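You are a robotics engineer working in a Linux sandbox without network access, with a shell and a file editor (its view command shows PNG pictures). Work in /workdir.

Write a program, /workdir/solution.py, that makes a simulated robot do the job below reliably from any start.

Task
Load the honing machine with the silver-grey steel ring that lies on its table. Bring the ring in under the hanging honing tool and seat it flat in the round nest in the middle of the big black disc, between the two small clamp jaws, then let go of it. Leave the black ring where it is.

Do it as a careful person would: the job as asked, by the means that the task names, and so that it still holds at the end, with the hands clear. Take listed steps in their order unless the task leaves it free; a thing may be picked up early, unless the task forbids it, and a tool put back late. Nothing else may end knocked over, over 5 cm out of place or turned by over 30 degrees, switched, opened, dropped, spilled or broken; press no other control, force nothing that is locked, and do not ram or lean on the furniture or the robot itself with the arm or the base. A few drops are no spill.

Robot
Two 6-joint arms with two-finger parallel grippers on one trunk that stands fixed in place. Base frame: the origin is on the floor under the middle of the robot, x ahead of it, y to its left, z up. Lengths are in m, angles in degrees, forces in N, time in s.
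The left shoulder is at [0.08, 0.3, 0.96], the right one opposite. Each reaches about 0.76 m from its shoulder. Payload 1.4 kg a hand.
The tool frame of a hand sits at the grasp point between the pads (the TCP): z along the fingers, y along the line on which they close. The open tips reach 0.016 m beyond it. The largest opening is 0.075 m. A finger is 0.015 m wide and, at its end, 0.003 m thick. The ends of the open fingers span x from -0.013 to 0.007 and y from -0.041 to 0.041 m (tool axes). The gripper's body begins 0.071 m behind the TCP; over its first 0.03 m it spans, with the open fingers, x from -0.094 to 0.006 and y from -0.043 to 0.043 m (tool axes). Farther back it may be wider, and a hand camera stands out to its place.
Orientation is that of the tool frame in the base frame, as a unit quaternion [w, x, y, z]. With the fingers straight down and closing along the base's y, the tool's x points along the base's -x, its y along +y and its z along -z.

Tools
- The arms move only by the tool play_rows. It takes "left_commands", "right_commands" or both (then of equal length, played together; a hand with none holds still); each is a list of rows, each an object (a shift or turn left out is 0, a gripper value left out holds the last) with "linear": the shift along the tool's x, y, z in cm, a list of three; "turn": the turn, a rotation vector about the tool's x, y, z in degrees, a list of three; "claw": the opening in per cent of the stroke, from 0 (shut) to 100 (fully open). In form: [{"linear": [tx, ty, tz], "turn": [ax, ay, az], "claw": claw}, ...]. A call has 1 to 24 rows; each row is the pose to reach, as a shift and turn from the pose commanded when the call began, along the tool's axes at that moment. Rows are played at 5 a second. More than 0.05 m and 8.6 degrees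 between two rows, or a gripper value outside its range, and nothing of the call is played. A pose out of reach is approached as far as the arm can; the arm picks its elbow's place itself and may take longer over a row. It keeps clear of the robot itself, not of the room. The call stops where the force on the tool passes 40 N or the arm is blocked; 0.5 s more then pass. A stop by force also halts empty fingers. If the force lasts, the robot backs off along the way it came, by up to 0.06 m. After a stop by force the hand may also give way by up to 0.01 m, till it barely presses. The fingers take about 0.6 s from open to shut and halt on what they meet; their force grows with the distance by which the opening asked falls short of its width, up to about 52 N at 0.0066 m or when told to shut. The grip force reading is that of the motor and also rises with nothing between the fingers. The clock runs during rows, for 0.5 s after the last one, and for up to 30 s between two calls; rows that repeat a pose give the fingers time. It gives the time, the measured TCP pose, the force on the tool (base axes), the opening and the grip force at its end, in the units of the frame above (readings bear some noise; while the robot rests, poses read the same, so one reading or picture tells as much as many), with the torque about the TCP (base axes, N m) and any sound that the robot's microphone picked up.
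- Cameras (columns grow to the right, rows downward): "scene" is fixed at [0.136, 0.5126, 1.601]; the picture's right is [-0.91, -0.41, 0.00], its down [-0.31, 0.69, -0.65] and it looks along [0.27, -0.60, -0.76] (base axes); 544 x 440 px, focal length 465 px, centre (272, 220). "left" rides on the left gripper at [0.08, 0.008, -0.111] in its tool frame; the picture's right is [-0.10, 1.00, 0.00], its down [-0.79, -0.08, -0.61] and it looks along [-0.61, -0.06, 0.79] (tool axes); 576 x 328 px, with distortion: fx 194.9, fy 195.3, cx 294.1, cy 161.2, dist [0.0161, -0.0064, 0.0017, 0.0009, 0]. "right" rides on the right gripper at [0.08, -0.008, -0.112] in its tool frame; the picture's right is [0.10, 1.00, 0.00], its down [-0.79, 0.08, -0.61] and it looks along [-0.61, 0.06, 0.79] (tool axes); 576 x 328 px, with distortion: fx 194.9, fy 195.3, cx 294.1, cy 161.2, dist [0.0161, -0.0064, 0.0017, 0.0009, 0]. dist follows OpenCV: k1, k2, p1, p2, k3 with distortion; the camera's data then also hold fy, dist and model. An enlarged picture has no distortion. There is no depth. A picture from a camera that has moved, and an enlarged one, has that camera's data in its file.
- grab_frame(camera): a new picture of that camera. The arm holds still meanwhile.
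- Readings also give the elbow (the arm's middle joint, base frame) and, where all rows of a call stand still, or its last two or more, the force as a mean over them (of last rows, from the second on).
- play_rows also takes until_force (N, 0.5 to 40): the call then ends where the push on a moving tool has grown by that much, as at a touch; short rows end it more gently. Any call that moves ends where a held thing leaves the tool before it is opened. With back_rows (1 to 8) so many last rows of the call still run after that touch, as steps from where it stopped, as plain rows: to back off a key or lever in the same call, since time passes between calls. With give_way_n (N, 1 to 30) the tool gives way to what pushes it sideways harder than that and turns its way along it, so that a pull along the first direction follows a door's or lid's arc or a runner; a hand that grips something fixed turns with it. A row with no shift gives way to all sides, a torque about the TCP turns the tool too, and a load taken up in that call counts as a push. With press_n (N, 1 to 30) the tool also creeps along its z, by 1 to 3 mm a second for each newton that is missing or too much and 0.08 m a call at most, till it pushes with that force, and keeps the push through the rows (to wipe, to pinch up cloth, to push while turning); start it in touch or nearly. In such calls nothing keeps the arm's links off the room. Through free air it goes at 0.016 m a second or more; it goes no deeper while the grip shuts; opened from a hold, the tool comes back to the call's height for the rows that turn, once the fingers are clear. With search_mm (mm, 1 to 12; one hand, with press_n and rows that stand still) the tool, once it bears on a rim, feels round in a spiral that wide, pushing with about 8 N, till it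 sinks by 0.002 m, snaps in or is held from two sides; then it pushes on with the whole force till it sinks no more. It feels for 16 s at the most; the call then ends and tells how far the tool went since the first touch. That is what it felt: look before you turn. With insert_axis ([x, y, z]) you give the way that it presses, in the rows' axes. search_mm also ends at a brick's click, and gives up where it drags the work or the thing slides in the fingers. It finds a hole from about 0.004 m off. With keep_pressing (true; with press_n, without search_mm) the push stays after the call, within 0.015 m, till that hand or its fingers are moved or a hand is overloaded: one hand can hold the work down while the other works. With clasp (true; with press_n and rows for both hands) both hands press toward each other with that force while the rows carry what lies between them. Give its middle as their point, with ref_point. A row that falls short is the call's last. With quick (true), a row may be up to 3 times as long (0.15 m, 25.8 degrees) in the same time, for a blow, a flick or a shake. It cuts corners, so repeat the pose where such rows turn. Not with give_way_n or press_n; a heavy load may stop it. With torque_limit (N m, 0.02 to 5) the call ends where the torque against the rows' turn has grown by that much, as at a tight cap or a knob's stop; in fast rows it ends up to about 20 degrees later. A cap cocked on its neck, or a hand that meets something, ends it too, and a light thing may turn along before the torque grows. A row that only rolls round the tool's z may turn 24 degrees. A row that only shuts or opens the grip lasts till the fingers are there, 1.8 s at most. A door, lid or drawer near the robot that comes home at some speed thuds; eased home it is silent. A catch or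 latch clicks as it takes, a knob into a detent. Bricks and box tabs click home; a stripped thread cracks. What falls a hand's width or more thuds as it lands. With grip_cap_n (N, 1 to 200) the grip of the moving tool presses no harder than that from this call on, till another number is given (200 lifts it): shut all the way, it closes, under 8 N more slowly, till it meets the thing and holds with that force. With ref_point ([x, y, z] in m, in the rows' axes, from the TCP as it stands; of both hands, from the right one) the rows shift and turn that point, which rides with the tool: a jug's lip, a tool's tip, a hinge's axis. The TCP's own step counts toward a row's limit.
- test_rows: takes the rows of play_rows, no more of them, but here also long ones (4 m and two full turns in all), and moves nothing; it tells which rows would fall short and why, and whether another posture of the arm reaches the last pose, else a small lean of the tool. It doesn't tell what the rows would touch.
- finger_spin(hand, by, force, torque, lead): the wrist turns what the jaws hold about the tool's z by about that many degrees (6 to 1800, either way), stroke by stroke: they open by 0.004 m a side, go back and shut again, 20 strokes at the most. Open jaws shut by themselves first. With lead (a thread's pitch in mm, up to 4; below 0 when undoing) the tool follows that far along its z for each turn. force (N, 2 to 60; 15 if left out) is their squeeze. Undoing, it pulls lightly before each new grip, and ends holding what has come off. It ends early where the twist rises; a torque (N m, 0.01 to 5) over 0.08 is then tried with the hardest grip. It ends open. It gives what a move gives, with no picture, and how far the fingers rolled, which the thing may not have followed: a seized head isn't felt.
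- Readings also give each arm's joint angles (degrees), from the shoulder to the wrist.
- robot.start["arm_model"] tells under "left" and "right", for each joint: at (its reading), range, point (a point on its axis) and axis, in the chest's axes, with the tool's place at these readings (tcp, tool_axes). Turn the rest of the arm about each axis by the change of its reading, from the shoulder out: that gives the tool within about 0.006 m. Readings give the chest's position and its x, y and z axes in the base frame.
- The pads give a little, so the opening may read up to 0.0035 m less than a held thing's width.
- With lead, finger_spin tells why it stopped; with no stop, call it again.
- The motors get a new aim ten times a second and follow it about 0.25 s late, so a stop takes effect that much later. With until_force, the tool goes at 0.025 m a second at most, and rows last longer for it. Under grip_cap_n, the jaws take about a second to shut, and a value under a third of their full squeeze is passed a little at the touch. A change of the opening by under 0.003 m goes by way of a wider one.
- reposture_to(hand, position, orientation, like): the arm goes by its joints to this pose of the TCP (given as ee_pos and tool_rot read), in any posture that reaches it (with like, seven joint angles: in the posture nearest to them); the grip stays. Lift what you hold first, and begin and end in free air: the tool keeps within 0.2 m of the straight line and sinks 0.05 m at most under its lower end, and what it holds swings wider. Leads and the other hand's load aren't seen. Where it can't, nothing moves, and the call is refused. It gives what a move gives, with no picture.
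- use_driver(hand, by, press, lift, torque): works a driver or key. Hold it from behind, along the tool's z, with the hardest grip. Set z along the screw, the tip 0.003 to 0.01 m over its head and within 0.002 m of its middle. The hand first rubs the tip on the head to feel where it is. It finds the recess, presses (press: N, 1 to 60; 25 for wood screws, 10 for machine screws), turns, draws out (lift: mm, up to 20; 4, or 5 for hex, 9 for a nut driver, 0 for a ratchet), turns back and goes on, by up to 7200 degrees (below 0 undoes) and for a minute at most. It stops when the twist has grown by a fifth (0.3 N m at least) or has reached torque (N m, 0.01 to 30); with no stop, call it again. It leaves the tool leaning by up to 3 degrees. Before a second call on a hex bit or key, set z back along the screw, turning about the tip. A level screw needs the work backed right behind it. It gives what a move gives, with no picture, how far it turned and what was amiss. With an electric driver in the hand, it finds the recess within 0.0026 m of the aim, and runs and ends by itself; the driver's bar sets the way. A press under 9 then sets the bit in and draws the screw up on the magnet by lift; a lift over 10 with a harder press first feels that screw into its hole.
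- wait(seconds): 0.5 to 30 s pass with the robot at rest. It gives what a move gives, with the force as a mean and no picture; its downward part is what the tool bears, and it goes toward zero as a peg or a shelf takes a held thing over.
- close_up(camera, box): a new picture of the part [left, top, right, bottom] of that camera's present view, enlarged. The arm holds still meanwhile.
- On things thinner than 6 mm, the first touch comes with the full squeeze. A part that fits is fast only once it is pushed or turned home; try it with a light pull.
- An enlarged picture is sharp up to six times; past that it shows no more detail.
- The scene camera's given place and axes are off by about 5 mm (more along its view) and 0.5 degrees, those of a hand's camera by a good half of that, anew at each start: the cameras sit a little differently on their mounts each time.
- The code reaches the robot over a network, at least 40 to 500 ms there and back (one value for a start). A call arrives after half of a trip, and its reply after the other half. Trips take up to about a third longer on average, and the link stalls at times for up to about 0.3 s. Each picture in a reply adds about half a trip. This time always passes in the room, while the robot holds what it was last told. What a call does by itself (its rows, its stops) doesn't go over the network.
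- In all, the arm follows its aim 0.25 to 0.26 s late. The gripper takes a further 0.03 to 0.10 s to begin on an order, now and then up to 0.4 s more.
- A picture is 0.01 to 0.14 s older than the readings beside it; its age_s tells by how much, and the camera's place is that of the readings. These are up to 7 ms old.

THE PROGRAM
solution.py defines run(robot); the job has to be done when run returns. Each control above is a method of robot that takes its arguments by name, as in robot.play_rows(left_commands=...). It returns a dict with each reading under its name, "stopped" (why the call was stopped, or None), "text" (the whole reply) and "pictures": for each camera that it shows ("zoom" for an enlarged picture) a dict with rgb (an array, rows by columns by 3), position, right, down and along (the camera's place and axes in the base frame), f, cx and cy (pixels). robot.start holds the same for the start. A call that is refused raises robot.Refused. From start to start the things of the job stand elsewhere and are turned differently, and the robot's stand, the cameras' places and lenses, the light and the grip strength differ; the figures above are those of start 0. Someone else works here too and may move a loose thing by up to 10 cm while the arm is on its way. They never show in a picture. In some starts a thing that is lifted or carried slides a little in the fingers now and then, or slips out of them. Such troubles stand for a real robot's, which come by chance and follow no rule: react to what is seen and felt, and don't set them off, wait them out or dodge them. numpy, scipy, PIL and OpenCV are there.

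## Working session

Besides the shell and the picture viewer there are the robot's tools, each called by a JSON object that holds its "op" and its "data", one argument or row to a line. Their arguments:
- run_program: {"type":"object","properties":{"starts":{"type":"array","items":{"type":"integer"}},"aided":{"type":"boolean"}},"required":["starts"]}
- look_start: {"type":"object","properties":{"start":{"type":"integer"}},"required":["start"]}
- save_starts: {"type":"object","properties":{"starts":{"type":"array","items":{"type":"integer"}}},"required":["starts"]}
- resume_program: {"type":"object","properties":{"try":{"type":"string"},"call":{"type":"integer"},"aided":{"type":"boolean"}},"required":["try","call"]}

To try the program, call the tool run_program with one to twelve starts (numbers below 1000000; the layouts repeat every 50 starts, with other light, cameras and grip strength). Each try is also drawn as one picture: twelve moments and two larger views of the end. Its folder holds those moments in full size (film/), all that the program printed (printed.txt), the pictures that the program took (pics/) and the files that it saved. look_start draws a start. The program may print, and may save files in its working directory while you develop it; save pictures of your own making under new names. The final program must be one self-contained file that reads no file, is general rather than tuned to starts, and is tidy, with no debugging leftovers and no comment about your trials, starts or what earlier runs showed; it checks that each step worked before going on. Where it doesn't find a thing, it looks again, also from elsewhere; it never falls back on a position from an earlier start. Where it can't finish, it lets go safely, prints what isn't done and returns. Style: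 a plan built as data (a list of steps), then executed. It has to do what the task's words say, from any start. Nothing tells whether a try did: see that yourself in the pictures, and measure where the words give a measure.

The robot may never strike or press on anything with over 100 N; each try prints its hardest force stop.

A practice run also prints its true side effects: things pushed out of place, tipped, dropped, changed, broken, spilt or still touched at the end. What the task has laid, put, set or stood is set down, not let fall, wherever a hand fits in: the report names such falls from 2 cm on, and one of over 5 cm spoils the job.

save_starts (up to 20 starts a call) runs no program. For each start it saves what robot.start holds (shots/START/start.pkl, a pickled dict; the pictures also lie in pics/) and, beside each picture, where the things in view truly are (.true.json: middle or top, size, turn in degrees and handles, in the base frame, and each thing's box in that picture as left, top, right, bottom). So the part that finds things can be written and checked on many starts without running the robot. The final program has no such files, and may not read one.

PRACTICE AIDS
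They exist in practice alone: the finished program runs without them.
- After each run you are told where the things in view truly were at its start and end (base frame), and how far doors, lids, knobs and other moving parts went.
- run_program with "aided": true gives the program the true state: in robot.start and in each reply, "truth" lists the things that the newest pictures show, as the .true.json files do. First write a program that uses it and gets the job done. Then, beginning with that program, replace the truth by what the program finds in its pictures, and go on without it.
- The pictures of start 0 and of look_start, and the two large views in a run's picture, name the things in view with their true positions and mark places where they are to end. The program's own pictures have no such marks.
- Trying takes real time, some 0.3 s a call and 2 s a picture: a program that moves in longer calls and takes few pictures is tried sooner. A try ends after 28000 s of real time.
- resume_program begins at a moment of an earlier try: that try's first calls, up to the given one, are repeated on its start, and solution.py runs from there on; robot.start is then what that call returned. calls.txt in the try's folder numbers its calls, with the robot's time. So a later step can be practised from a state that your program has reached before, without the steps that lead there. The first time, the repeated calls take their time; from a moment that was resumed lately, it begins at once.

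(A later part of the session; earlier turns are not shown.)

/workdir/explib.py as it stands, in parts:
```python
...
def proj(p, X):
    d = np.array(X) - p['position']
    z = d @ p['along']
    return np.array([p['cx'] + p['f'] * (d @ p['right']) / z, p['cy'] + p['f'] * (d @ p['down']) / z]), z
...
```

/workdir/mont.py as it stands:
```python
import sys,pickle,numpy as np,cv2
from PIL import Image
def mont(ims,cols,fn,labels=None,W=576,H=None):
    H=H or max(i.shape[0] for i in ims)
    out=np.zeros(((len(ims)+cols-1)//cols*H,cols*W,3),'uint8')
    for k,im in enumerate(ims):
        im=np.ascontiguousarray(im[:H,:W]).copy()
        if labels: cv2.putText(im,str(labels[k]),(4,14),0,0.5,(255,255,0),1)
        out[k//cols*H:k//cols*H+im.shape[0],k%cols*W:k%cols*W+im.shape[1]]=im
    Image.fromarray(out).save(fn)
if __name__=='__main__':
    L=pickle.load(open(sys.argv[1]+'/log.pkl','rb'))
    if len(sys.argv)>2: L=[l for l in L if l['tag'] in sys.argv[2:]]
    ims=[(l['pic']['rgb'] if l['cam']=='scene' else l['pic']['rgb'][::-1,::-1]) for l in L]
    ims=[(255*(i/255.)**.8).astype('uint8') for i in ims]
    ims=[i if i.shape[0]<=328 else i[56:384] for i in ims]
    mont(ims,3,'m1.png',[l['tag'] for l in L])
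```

View /workdir/m1.png

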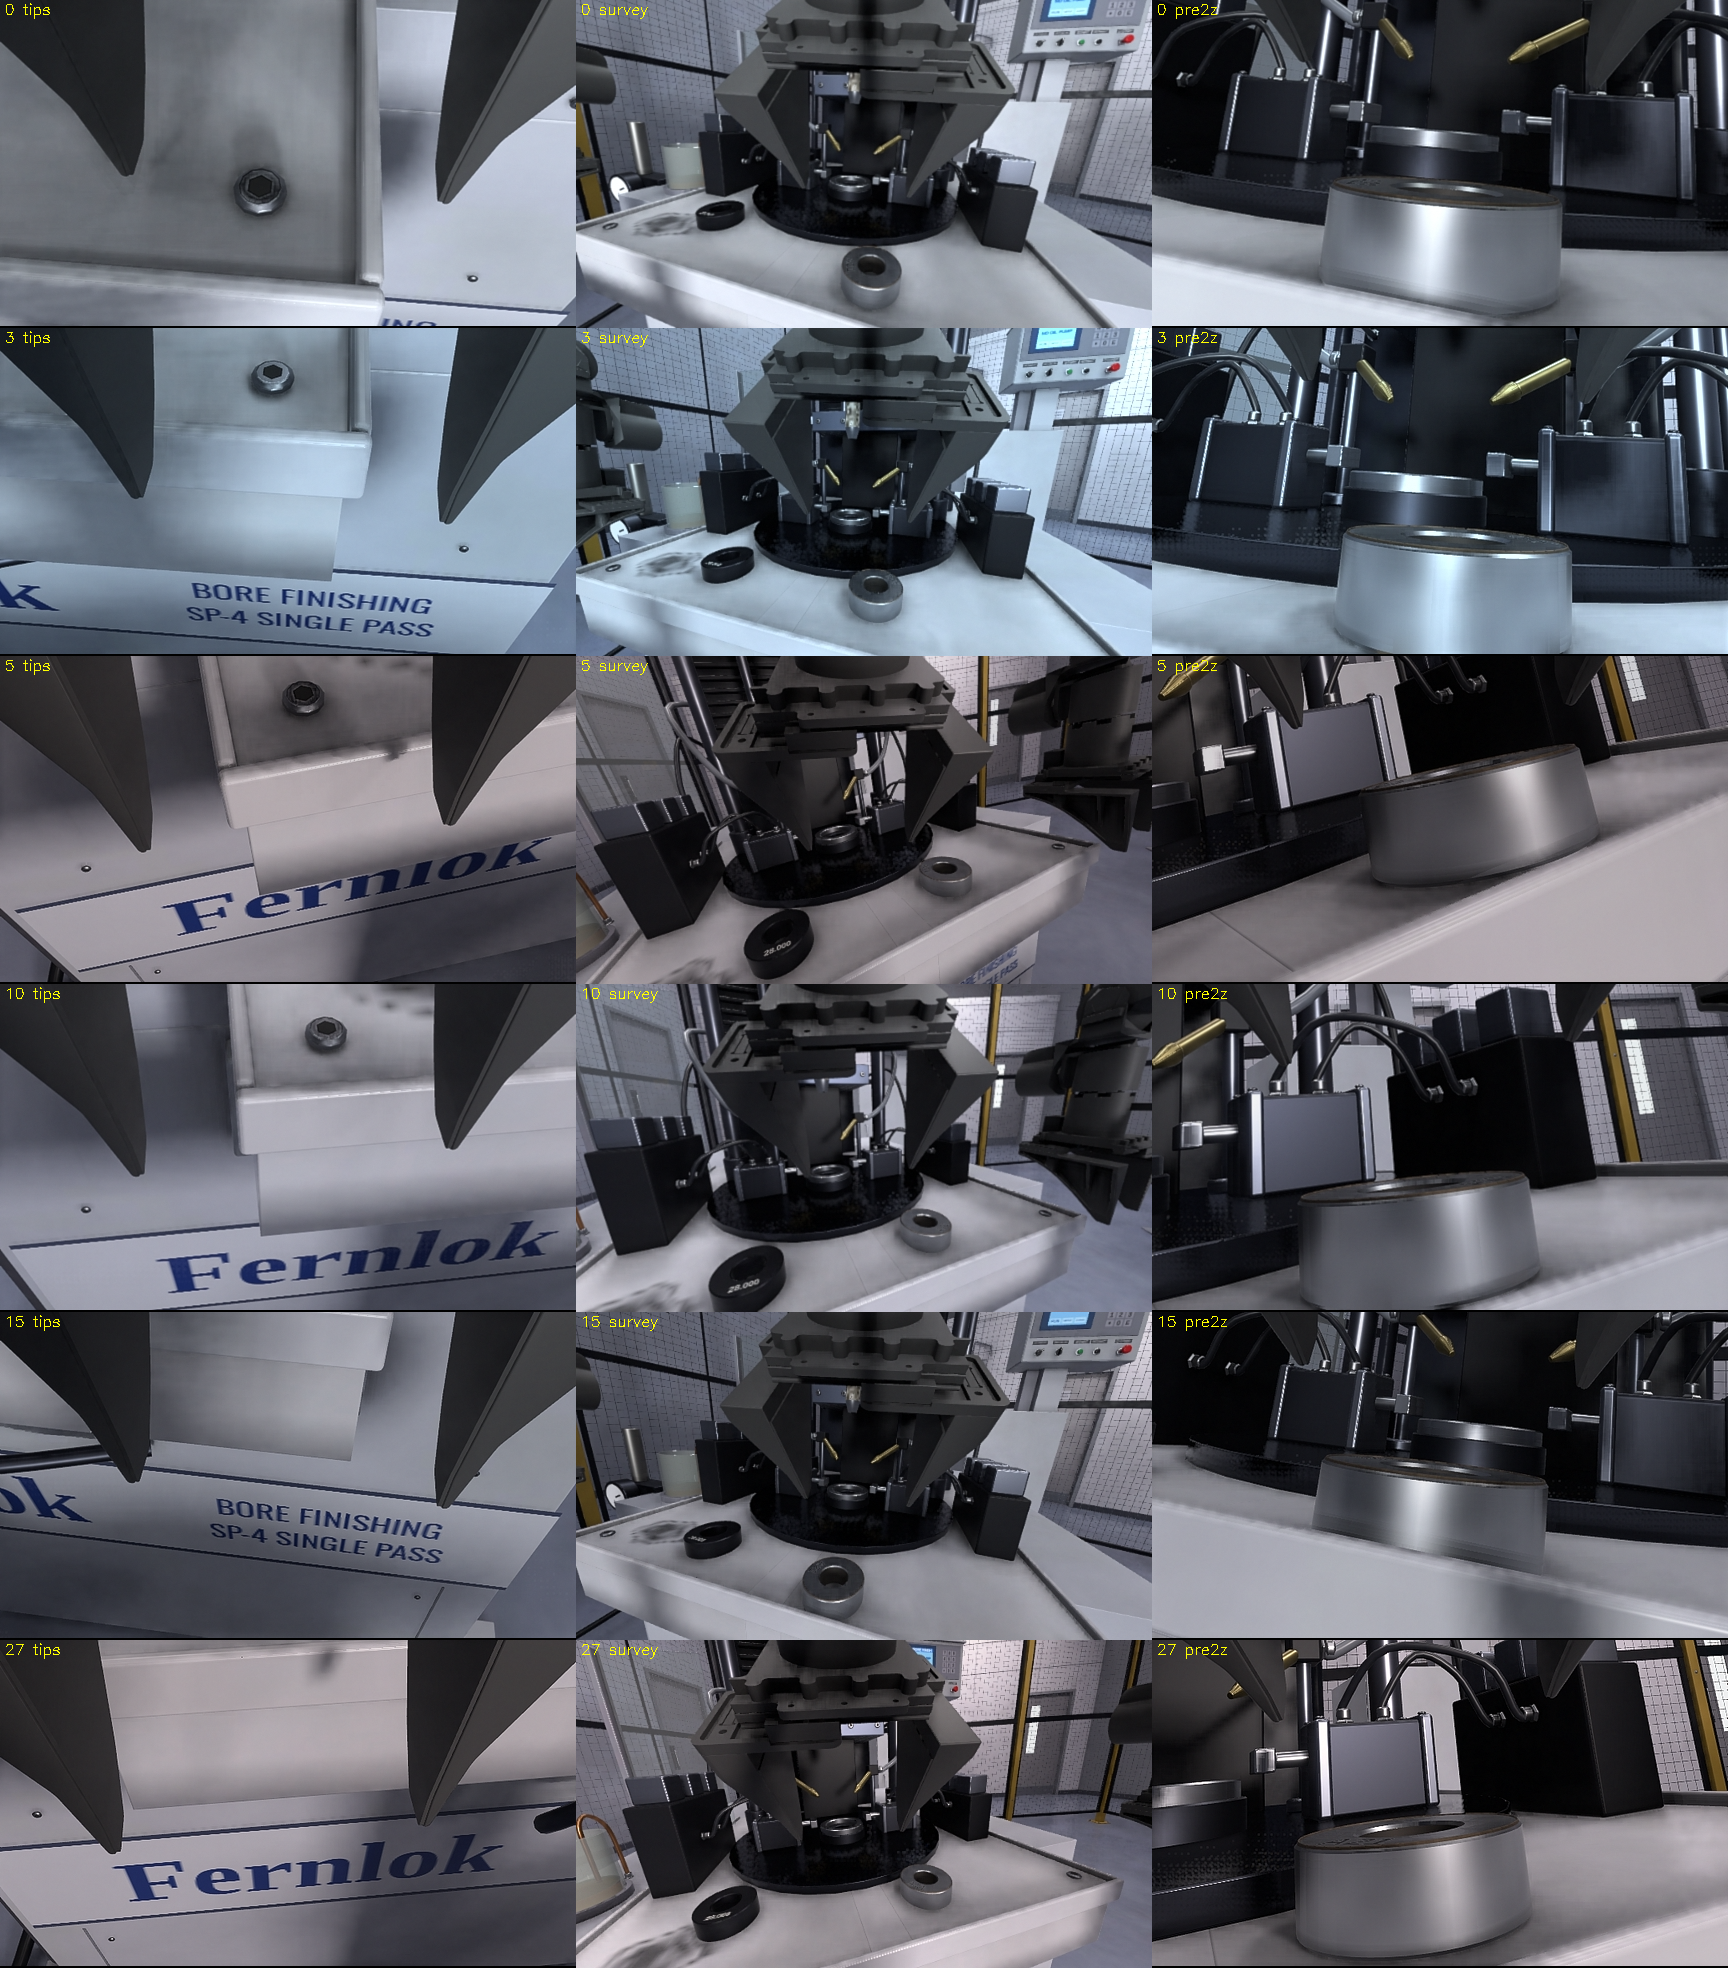

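```bash
cd /workdir; cat > vis.py <<'EOF'
import cv2
import numpy as np
from scipy.spatial.transform import Rotation

UP = np.array([0.0, 0.0, 1.0])


def unit(v):
    return v / np.maximum(np.linalg.norm(v, axis=-1, keepdims=True), 1e-12)


def turn(vector):
    """Rotation matrix of a rotation vector in degrees."""
    return Rotation.from_rotvec(vector, degrees=True).as_matrix()


def turn_of(matrix):
    """Rotation vector in degrees of a rotation matrix."""
    return Rotation.from_matrix(matrix).as_rotvec(degrees=True)


class Pose:
    """A place and three axes."""

    def __init__(self, place, axes=np.eye(3)):
        self.place, self.axes = np.array(place, float), np.array(axes, float)

    def __matmul__(self, other):
        return Pose(self.outward(other.place), self.axes @ other.axes)

    def inverse(self):
        return Pose(-self.place @ self.axes, self.axes.T)

    def outward(self, points):
        return np.asarray(points) @ self.axes.T + self.place

    def inward(self, points):
        return (np.asarray(points) - self.place) @ self.axes


class View:
    """A picture together with its camera."""

    def __init__(self, picture, shift=0.0):
        axes = np.array([picture["right"], picture["down"], picture["along"]], float).T
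        self.camera = Pose(np.asarray(picture["position"], float) + shift, axes)
        self.focal = np.array([picture["f"], picture.get("fy", picture["f"])], float)
        self.centre = np.array([picture["cx"], picture["cy"]], float) - 0.5
        self.dist = picture.get("dist")
        self.rgb = picture["rgb"]
        self.grey = np.asarray(picture["rgb"], np.float32).mean(axis=2)
        self.tone = cv2.GaussianBlur(np.log(self.grey + 30.0), (0, 0), 0.6)
        self.size = np.array(self.grey.shape[::-1])

    def project(self, points):
        local = self.camera.inward(points)
        xy = np.clip(local[..., :2] / np.maximum(local[..., 2:], 1e-3), -2.0, 2.0)
        if self.dist is not None:
            k1, k2, p1, p2, k3 = self.dist
            x, y, r2 = xy[..., 0], xy[..., 1], (xy ** 2).sum(-1)
            gain = 1 + r2 * (k1 + r2 * (k2 + r2 * k3))
            xy = np.stack([x * gain + 2 * p1 * x * y + p2 * (r2 + 2 * x * x),
                           y * gain + 2 * p2 * x * y + p1 * (r2 + 2 * y * y)], -1)
        return xy * self.focal + self.centre

    def shows(self, pixels, margin=2):
        return ((pixels >= margin) & (pixels <= self.size - 1 - margin)).all(-1)

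    def sample(self, image, pixels):
        flat = pixels.reshape(len(pixels), -1, 2).astype(np.float32)
        values = cv2.remap(image, flat, None, cv2.INTER_LINEAR, borderMode=cv2.BORDER_REPLICATE)
        return values.reshape(pixels.shape[:-1])


class Turned:
    """A round part, given by its section (radius, height) in mm."""

    CELL = 0.00025

    def __init__(self, section, circles, walls, pieces=36):
        self.circles, self.walls, self.pieces = circles, walls, pieces
        section = np.array(section) / 1000
        self.low = section[:, 1].min() - 0.002
        cells = np.round((section - [0, self.low]) / self.CELL).astype(np.int32)
        mask = np.zeros(cells.max(0)[::-1] + 8, np.uint8)
        cv2.fillPoly(mask, [cells], 1)
        self.mask = cv2.erode(mask, np.ones((3, 3), np.uint8)) > 0

    def hides(self, points, eye):
        """Which points (own frame) this part hides from the eye."""
        steps = np.r_[np.arange(0.0007, 0.01, 0.0007), np.arange(0.01, 0.12, 0.002)]
        ray = points[:, None] + unit(eye - points)[:, None] * steps[:, None]
        col = np.round(np.hypot(ray[..., 0], ray[..., 1]) / self.CELL).astype(int)
        row = np.round((ray[..., 2] - self.low) / self.CELL).astype(int)
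        rows, cols = self.mask.shape
        return self.mask[row.clip(0, rows - 1), col.clip(0, cols - 1)].any(1)

    def edges(self, eye):
        """The short edge pieces seen from the eye: starts, ends and the sign of their contrast."""
        starts, ends, signs = [], [], []
        for radius, height, sign in self.circles:
            count = int(np.clip(radius * 1.2, 18, 90))
            angle = np.linspace(0, 2 * np.pi, count + 1)
            radius = radius * (1 + (np.pi / count) ** 2 / 3)
            line = np.c_[radius * np.cos(angle), radius * np.sin(angle), np.full(count + 1, height)]
            starts.append(line[:-1]), ends.append(line[1:]), signs.append(np.full(count, sign))
        for radius, bottom, top in self.walls:
            spread = np.arccos(min(1.0, radius / 1000 / np.hypot(*eye[:2])))
            for angle in np.arctan2(eye[1], eye[0]) + np.array([-spread, spread]):
                heights = np.linspace(bottom, top, int((top - bottom) / 2.5) + 1)
                line = np.c_[np.outer(np.full(len(heights), radius), [np.cos(angle), np.sin(angle)]), heights]
                starts.append(line[:-1]), ends.append(line[1:]), signs.append(np.zeros(len(line) - 1))
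        starts, ends, signs = np.vstack(starts) / 1000, np.vstack(ends) / 1000, np.concatenate(signs)
        seen = ~self.hides((starts + ends) / 2, eye)
        return starts[seen], ends[seen], signs[seen]


def edge_peaks(view, a, b, normal, signs, reach):
    """Offsets and strengths of the contrast steps across the picture pieces a-b."""
    offsets = np.arange(-reach - 2, reach + 3)
    along = a[:, None] + (b - a)[:, None] * np.linspace(0.05, 0.95, 8)[:, None]
    across = along[:, :, None] + normal[:, None, None] * offsets[:, None]
    profile = view.sample(view.tone, across).mean(1)
    slope = (profile[:, 2:] - profile[:, :-2]) / 2
    slope = np.where(signs[:, None] == 0, np.abs(slope), slope * signs[:, None])
    before, here, after = slope[:, :-2], slope[:, 1:-1], slope[:, 2:]
    peak = (here > before) & (here >= after) & (here > 0.004)
    shift = np.where(peak, 0.5 * (before - after) / np.minimum(before - 2 * here + after, -1e-9), 0)
    strength = np.where(peak, here / (np.abs(here) + 0.025), 0)
    best = np.argsort(-strength, axis=1)[:, :max(3, reach // 3)]
    return np.take_along_axis(offsets[2:-2] + shift, best, 1), np.take_along_axis(strength, best, 1)


def fit(view, part, guess, place_spread, tilt_spread, hidden=None):
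    """The pose near the guess at which the part's edges lie best on the picture's.

    The spreads (m, degrees) tell how far off the guess may be. Returns the pose and its support, 0 to 1.
    """
    scale = np.r_[np.ones(3) * place_spread, np.ones(2) * max(tilt_spread, 1e-3)]
    rng = np.random.default_rng(0)

    def posed(x):
        return Pose(guess.place + x[:3] * scale[:3], guess.axes @ turn([*(x[3:] * scale[3:]), 0]))

    state, support = np.zeros(5), 0.0
    for width in (1.0, 0.35, 0.1, 0.03):
        pose = posed(state)
        starts, ends, signs = part.edges(pose.inward(view.camera.place))
        middles = (starts + ends) / 2
        a, b, m = (view.project(pose.outward(p)) for p in (starts, ends, middles))
        keep = view.shows(m) & (np.linalg.norm(b - a, axis=1) > 0.2)
        if hidden is not None:
            keep &= ~hidden(pose.outward(middles))
        if keep.sum() < 12:
            return guess, 0.0
        a, b, m, middles, signs = a[keep], b[keep], m[keep], middles[keep], signs[keep]
        normal = unit(b - a)[:, ::-1] * [-1, 1]
        jac = np.stack([((view.project(posed(state + d).outward(middles)) - m) * normal).sum(1)
                        for d in 0.01 * np.eye(5)], 1) / 0.01
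        travel = width * np.percentile(np.linalg.norm(jac, axis=1), 90)
        offsets, strength = edge_peaks(view, a, b, normal, signs, int(np.clip(2.5 * travel, 5, 110)))

        def match(steps, blur):
            miss = offsets - (steps @ jac.T)[..., None]
            pull = strength * np.exp(-0.5 * (miss / blur) ** 2)
            nearest = pull.argmax(-1)[..., None]
            weight = np.take_along_axis(pull, nearest, -1)[..., 0]
            score = weight.sum(-1) - 0.5 * ((state + steps) ** 2).sum(-1)
            return score, weight, np.take_along_axis(miss, nearest, -1)[..., 0]

        blur = max(1.0, travel / 5)
        steps = np.vstack([np.zeros(5), width * rng.normal(size=(int(3000 * width), 5))])
        scores = np.concatenate([match(chunk, blur)[0] for chunk in np.array_split(steps, 10)])
        steps = np.vstack([steps[:1], steps[np.argsort(-scores)[:int(60 * width) + 4]]])
        for blur in np.geomspace(blur, max(0.9, blur / 4), 10):
            _, weight, miss = match(steps, blur)
            weight = weight / blur ** 2
            hessian = np.einsum("ng,gi,gj->nij", weight, jac, jac) + np.eye(5)
            steps += np.linalg.solve(hessian, ((weight * miss) @ jac - state - steps)[..., None])[..., 0]
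        score, weight, _ = match(steps, blur)
        state, support = state + steps[score.argmax()], float(weight[score.argmax()].mean())
    return posed(state), support
EOF
cat > parts.py <<'EOF'
def make_ring(R=30,r=13.9,c=0.8,ci=1.0,H=22):
    return Turned([(r,ci),(r+ci,0),(R-c,0),(R,c),(R,H-c),(R-c,H),(r+ci,H),(r,H-ci)],
      [(R-c,H,0),(R,H-c,0),(r+ci,H,0),(r,H-ci,0),(R,c,0),(R-c,0,0)],[(R,c,H-c)])
def make_nest(Ro=44,Ri=32,c=1,ci=1,H=10,Rb=47,cb=1,zb=0,D=-22,rh=17):
    return Turned([(rh,D),(Rb,D),(Rb,zb-cb),(Rb-cb,zb),(Ro,zb),(Ro,H-c),(Ro-c,H),(Ri+ci,H),(Ri,H-ci),(Ri,0),(rh,0)],
      [(Ro-c,H,0),(Ro,H-c,0),(Ri+ci,H,0),(Ri,H-ci,0),(Ro,zb,0),(Rb-cb,zb,0),(Rb,zb-cb,0),(Rb,D,0)],[(Ro,zb,H-c),(Rb,D,zb-cb)])
def make_disc(R=170,top=-22,bot=-30):
    return Turned([(0,bot),(R,bot),(R,top),(0,top)],[(R,top,0),(R,bot,0)],[])
EOF
cat > dev.py <<'EOF'
import pickle,json,sys,time
from vis import *
from mont import mont
exec(open('parts.py').read())
np.set_printoptions(precision=2,suppress=True,linewidth=200)
def tr(truth,name):
    t=[t for t in truth if t['name']==name][0]; return np.array(t.get('centre',t.get('top')))
def draw(view,items,flip=False,S=1,crop=None):
    im=(255*(view.rgb/255.)**.7).astype('uint8')
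    if S!=1: im=cv2.resize(im,None,fx=S,fy=S,interpolation=cv2.INTER_CUBIC)
    im=np.ascontiguousarray(im)
    for k,(part,pose) in enumerate(items):
        a,b,_=part.edges(pose.inward(view.camera.place))
        for u in view.project(pose.outward((a+b)/2)):
            u=np.round((u+.5)*S-.5).astype(int)
            if 0<=u[0]<im.shape[1] and 0<=u[1]<im.shape[0]: im[u[1]:u[1]+2,u[0]:u[0]+2]=[(255,0,0),(0,255,0),(255,0,255)][k%3]
    return im[::-1,::-1] if flip else im
def logs(run,starts,tags):
    for s in starts:
        for l in pickle.load(open(f'runs/{run}_start{s}/log.pkl','rb')):
            if l['tag'] in tags: yield s,l
def tilt(p): return np.degrees(p.axes[:2,2])
EOF
cat > t1.py <<'EOF'
from dev import *
ring=make_ring();nest=make_nest()
ims=[];lab=[];F=[]
for s,l in logs('008',(0,3,5,10,15,27),('prez','beforez','surveyn')):
    v=View(l['pic']); t=time.time()
    part,c=(ring,tr(l['truth'],'raw ring')-[0,0,.011]) if l['tag']=='prez' else (nest,tr(l['truth'],'honing nest'))
    p,sup=fit(v,part,Pose(c),0.008 if l['tag']!='surveyn' else 0.012,3)
    print(s,l['tag'],1000*(p.place-c),tilt(p),round(sup,2),round(time.time()-t,2))
    ims.append(draw(v,[(part,p)],True));lab.append(f"{s} {l['tag']} {sup:.2f}");F.append((s,l['tag'],v,p))
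mont(ims,3,'m1.png',lab); pickle.dump(F,open('F.pkl','wb'))
EOF
python3 t1.py
```

```text
0 surveyn [ -4.8    3.04 -13.61] [2.03 0.76] 0.63 0.37
0 prez [ 3.49 -2.9  -8.61] [1.06 0.97] 0.54 0.16
0 beforez [ 2.71 -2.72 -8.67] [1.23 1.08] 0.62 0.31
3 surveyn [ -0.02  -3.16 -24.84] [3.   2.35] 0.66 0.34
3 prez [  5.04  -6.6  -13.56] [2.32 2.27] 0.61 0.14
3 beforez [  7.02  -3.65 -15.5 ] [2.71 2.16] 0.67 0.27
5 surveyn [ 3.66 -4.09  4.87] [0.23 6.19] 0.66 0.3
5 prez [  3.12 -12.8    8.78] [1.45 2.69] 0.32 0.15
5 beforez [ 0.92 -8.86 13.31] [0.28 6.32] 0.56 0.33
10 surveyn [  2.28  16.01 -17.35] [ 2.6  -1.89] 0.6 0.31
10 prez [  4.8    4.91 -11.82] [ 2.37 -1.02] 0.61 0.13
10 beforez [  4.32   2.15 -16.1 ] [ 3.64 -0.41] 0.61 0.27
15 surveyn [ 2.93  0.81 -0.76] [ 0.52 -0.91] 0.67 0.3
15 prez [1.39 5.01 0.85] [ 0.09 -1.45] 0.53 0.14
15 beforez [2.66 2.2  1.83] [ 0.51 -1.19] 0.6 0.3
27 surveyn [  4.08   4.03 -13.66] [ 1.42 -0.43] 0.7 0.33
27 prez [ 8.38  3.21 -8.28] [ 0.89 -0.98] 0.64 0.16
27 beforez [ 9.19  4.69 -8.58] [ 1.18 -0.25] 0.65 0.34
```

View /workdir/m1.png

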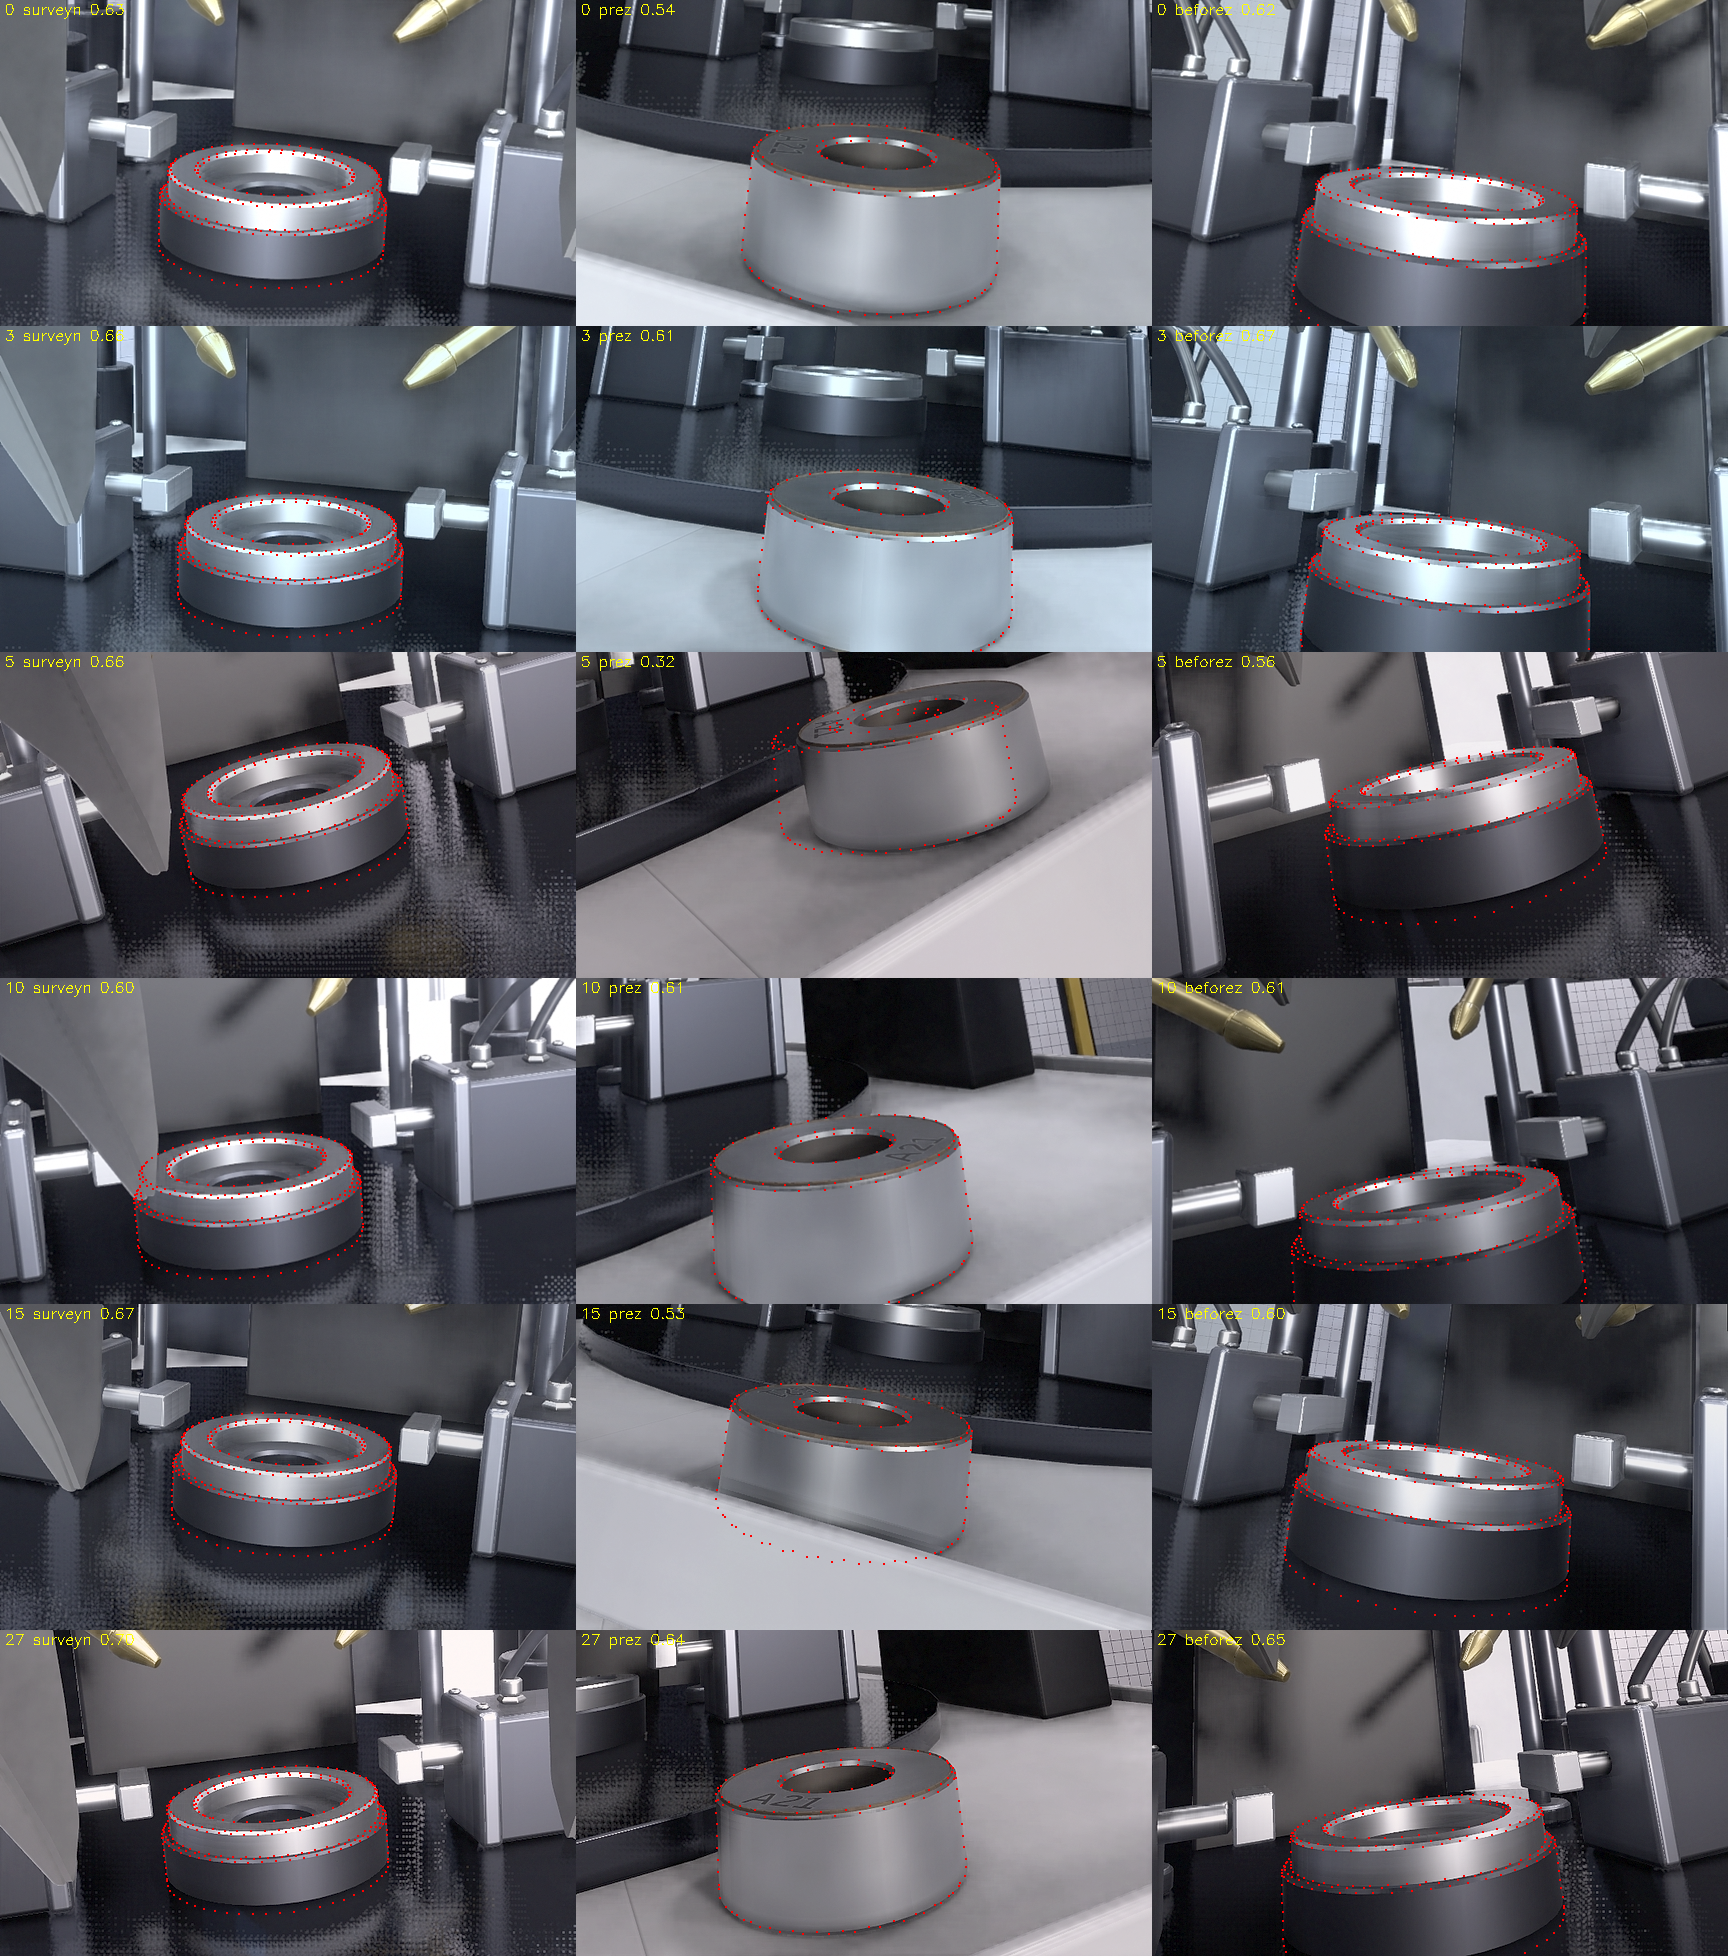

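```bash
cd /workdir; cat > t2.py <<'EOF'
from dev import *
from scipy.optimize import minimize
F=pickle.load(open('F.pkl','rb'))
ring=make_ring();nest=make_nest(D=-18)
RS=[(v,p) for s,t,v,p in F if t=='prez' and s!=5]; NS=[(v,p) for s,t,v,p in F if t!='prez']
for s in (1,3,4,10):
    st,out=pickle.load(open(f'runs/004_start{s}/data.pkl','rb'))
    for k,part,c,S in ((0,nest,tr(st['truth'],'honing nest'),NS),(2,ring,tr(st['truth'],'raw ring')-[0,0,.011],RS)):
        v=View(out[k]['pictures']['zoom']);p,sup=fit(v,part,Pose(c),0.013,0.5);p,sup=fit(v,part,p,0.005,0.5)
        print(s,k,1000*v.camera.axes.T@(p.place-c),tilt(p),round(sup,2));S.append((v,p))
def scan(S,part):
    for (r,z,_) in part.circles:
        sc=np.zeros((17,17))
        for v,p in S:
            eye=p.inward(v.camera.place); a=np.linspace(0,2*np.pi,61)
            def L(r,z): return np.c_[r*np.cos(a),r*np.sin(a),0*a+z]/1000
            l=L(r,z); m=L(r*.9995,z); a=a+np.pi/60; m=L(r,z)[:-1]; keep=~part.hides(m,eye)
            A,B,M=v.project(p.outward(l[:-1])),v.project(p.outward(l[1:])),v.project(p.outward(m))
            keep&=v.shows(M)
            if keep.sum()<3: continue
            n=unit(B-A)[:,::-1]*[-1,1]; sh=M-(A+B)/2
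            off,st=edge_peaks(v,(A+sh)[keep],(B+sh)[keep],n[keep],np.zeros(keep.sum()),15)
            jr=((v.project(p.outward(L(r+1,z)[:-1]))-M)*n).sum(1)[keep];jz=((v.project(p.outward(L(r,z+1)[:-1]))-M)*n).sum(1)[keep]
            for i in range(17):
                for j in range(17):
                    d=jr*(i-8)*.15+jz*(j-8)*.15
                    sc[i,j]+=(st*np.exp(-.5*((off-d[:,None])/.7)**2)).max(1).sum()
        from scipy.ndimage import maximum_filter
        pk=np.argwhere((sc==maximum_filter(sc,3)));pk=sorted(pk,key=lambda x:-sc[tuple(x)])[:3]
        print((r,z),[(round(r+(i-8)*.15,2).item(),round(z+(j-8)*.15,2).item(),int(sc[i,j])) for i,j in pk])
NS=[(v,fit(v,nest,p,0.002,1)[0]) for v,p in NS]
scan(RS,ring);scan(NS,nest)
pickle.dump((RS,NS),open('S.pkl','wb'))
ims=[]
for (v,p),part in ((NS[1],nest),(RS[1],ring)):
    c=v.project(p.place+[0,0,.008]).astype(int)
    im=(255*(v.rgb/255.)**.7).astype('uint8')[max(c[1]-70,0):c[1]+70,max(c[0]-160,0):c[0]+160][::-1,::-1]
    ims.append(cv2.resize(im,None,fx=4,fy=4,interpolation=cv2.INTER_CUBIC))
mont(ims,1,'m1.png',W=1280)
EOF
python3 t2.py
```

```text
1 0 [2.45 9.96 6.  ] [-0.21  0.15] 0.47
1 2 [ 2.98 11.    6.  ] [-0.24  0.35] 0.66
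3 0 [-0.89 16.45  0.32] [-0.16  0.39] 0.53
3 2 [-1.51 16.34  1.01] [ 0.06 -0.03] 0.65
4 0 [-4.14  2.    8.06] [-0.46  0.09] 0.63
4 2 [-3.73  3.23  9.83] [-0.45  0.74] 0.7
10 0 [10.47 -0.03 -5.19] [-0.23  0.15] 0.66
10 2 [10.38  3.02  9.96] [-0.47  0.09] 0.65
(29.2, 22) [(29.35, 22.0, 337), (29.95, 21.25, 296), (30.25, 23.05, 157)]
(30, 21.2) [(30.0, 21.2, 276), (29.25, 21.95, 267), (28.95, 22.4, 213)]
(14.9, 22) [(14.9, 22.0, 347), (13.85, 20.8, 299), (13.7, 22.3, 134)]
(13.9, 21.0) [(13.9, 20.85, 304), (14.8, 22.05, 253), (13.75, 22.2, 129)]
(30, 0.8) [(30.15, 1.1, 101), (29.7, -0.25, 64), (30.9, 0.2, 60)]
(29.2, 0) [(29.8, 0.9, 56), (29.05, 0.0, 45), (28.3, -1.05, 40)]
(43, 10) [(42.85, 10.0, 640), (43.9, 8.95, 521), (43.6, 11.2, 174)]
(44, 9) [(43.85, 9.0, 478), (42.95, 10.05, 405), (45.05, 7.8, 151)]
(33, 10) [(33.3, 10.0, 714), (31.8, 8.8, 310), (33.9, 11.2, 185)]
(32, 9) [(33.2, 10.05, 513), (31.7, 8.4, 452)]
(44, 0) [(43.85, 0.0, 285), (43.4, -0.9, 185), (45.2, -0.3, 181)]
(46, 0) [(47.05, -1.05, 359), (46.0, 0.0, 289), (44.8, 0.45, 152)]
(47, -1) [(47.0, -1.0, 376), (45.8, -0.1, 290), (48.2, -0.55, 203)]
(47, -18) [(47.0, -18.0, 270), (47.45, -19.2, 79), (48.05, -18.9, 76)]
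```

View /workdir/m1.png

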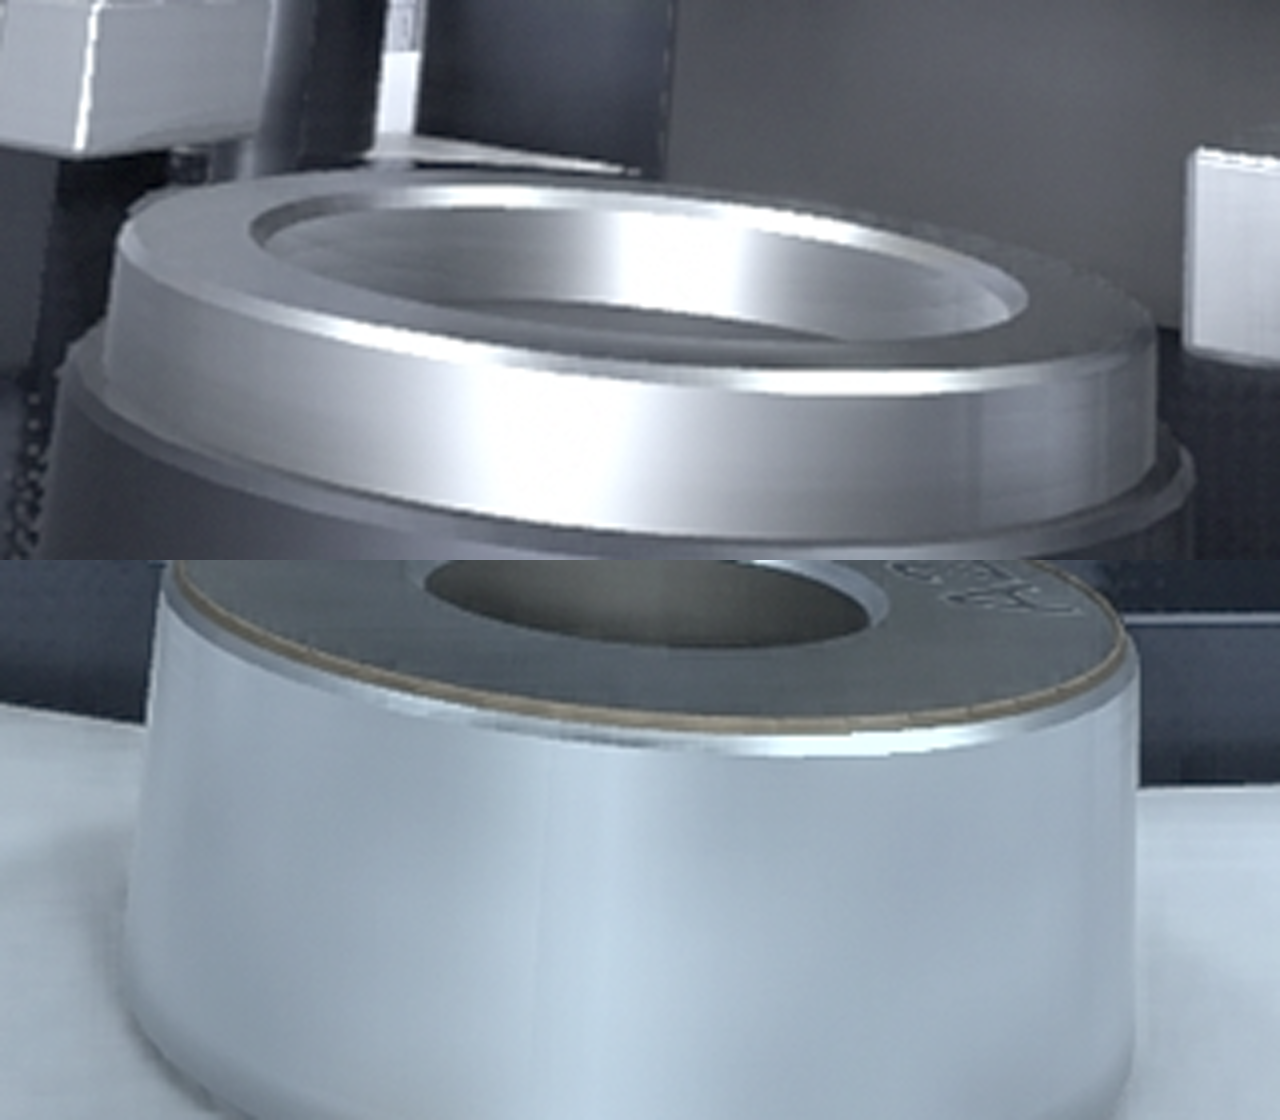

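```bash
cd /workdir; cat > t3.py <<'EOF'
from dev import *
from scipy.optimize import least_squares
for s,l in logs('008',(27,3,0),('tips',)):
    v=View(l['pic']); T=Pose(l['p'],l['R']); cam=T.inverse()@v.camera
    g=cv2.GaussianBlur(v.grey,(0,0),1)
    th={27:95,3:80,0:72}[s]
    n,lab,st,_=cv2.connectedComponentsWithStats(cv2.morphologyEx((g<th).astype('uint8'),cv2.MORPH_OPEN,np.ones((3,3))))
    cs=[]
    for k in np.argsort(-st[1:,4])[:2]+1:
        c=max(cv2.findContours((lab==k).astype('uint8'),cv2.RETR_EXTERNAL,cv2.CHAIN_APPROX_NONE)[0],key=len)[:,0]
        cs.append(c)
    cs.sort(key=lambda c:c[:,0].mean())
    tips=[c[c[:,1]<=c[:,1].min()+1].mean(0) for c in cs]
    def rays(uv): return np.c_[(np.atleast_2d(uv)-v.centre)/v.focal,np.ones(len(np.atleast_2d(uv)))]@cam.axes.T
    P=np.array([[0.006,-0.039,0.016],[0.006,0.039,0.016]])
    r=least_squares(lambda d:np.cross(P-cam.place-d,unit(rays(np.array(tips)))).ravel(),np.zeros(3))
    print(s,'cam',1000*cam.place,'tips',tips,'shift',1000*r.x,1000*r.fun)
    eye=cam.place+r.x
    for c,sg,tp in zip(cs,(-1,1),tips):
        for dv in (5,10,20,30,45,60,80,100,120,140):
            row=c[c[:,1]==int(tp[1])+dv]
            if len(row)<2: continue
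            inner=row[np.argmin(sg*row[:,0])]-[sg*.5,0];outer=row[np.argmax(sg*row[:,0])]+[sg*.5,0]
            a=rays(inner)[0];a=eye+a*(sg*.0375-eye[1])/a[1]
            b=rays(outer)[0];b=eye+b*(0.006-eye[0])/b[0]
            if s==27 or dv in (20,60,120): print('  ',sg,dv,1000*a,1000*b)
EOF
python3 t3.py; python3 -c "
from dev import *
ims=[]
for s,l in logs('008',(27,),('tips',)):
    im=(255*(l['pic']['rgb'][::-1,::-1]/255.)**.5).astype('uint8')
    ims=[cv2.resize(im[60:230,0:170],None,fx=3,fy=3,interpolation=cv2.INTER_CUBIC),cv2.resize(im[40:210,390:560],None,fx=3,fy=3,interpolation=cv2.INTER_CUBIC)]
mont(ims,2,'m1.png',W=510)"
```

```text
27 cam [  79.19    7.15 -111.32] tips [array([121.5 ,   0.01]), array([546.67,   0.07])] shift [-37.55 -12.51  17.85] [-0.62  3.48  0.87 -0.1  -3.38  1.34]
   -1 5 [-58.01 -37.5  218.94] [  6.   -70.08  34.16]
   -1 10 [-56.17 -37.5  205.71] [  6.   -68.66  30.57]
   -1 20 [-55.8  -37.5  190.27] [  6.   -66.02  23.86]
   -1 30 [-59.99 -37.5  188.22] [  6.   -63.61  17.73]
   -1 45 [-59.25 -37.5  167.39] [  6.   -60.34   9.44]
   -1 60 [-58.59 -37.5  148.88] [  6.   -57.44   2.08]
   -1 80 [-46.48 -37.5  102.8 ] [  6.   -54.05  -6.53]
   -1 100 [-46.53 -37.5   87.31] [  6.   -51.1  -14.01]
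   -1 120 [  83.55  -37.5  -164.24] [  6.   -37.84 -22.5 ]
   -1 140 [  99.54  -37.5  -186.01] [  6.   -46.22 -26.39]
   1 5 [-1.15 37.5  23.79] [ 6.   38.11  1.88]
   1 10 [-1.29 37.5  21.29] [ 6.   37.3  -0.26]
   1 20 [-1.57 37.5  16.53] [ 6.   35.74 -4.33]
   1 30 [-1.66 37.5  11.61] [ 6.   34.29 -8.13]
   1 45 [-1.86 37.5   5.04] [  6.    32.28 -13.38]
   1 60 [-2.05 37.5  -0.94] [  6.    30.45 -18.18]
3 cam [  79.81   -7.66 -111.95] tips [array([128.  , 131.43]), array([439.  , 155.55])] shift [2.05 0.   0.52] [ 0.03 -0.28 -0.05  0.04  0.27 -0.07]
   -1 20 [ -0.46 -37.5   17.02] [  6.   -41.4    5.95]
   -1 60 [ -9.36 -37.5   11.95] [  6.   -44.2  -10.43]
   -1 120 [-19.61 -37.5    0.3 ] [  6.   -52.52 -30.41]
   1 20 [-0.27 37.5  16.74] [ 6.   42.23  8.14]
   1 60 [-9.61 37.5  11.69] [ 6.   44.91 -7.42]
   1 120 [-19.33  37.5   -1.  ] [  6.    52.01 -25.99]
0 cam [  79.78   -8.43 -111.71] tips [array([136. , 128.4]), array([448.5, 150.5])] shift [ 0.68 -1.24  0.32] [ 0.05 -0.55 -0.1   0.09  0.53 -0.15]
   -1 20 [  3.23 -37.5   10.54] [  6.   -39.16   5.73]
   -1 60 [ -5.19 -37.5    5.76] [  6.   -39.91 -10.38]
   -1 120 [-14.09 -37.5   -6.2 ] [  6.   -41.15 -29.62]
   1 20 [ 0.38 37.5  16.36] [ 6.   42.37  8.6 ]
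   1 60 [-8.81 37.5  11.3 ] [ 6.   45.02 -7.09]
   1 120 [-19.17  37.5   -0.53] [  6.    52.37 -25.74]
```

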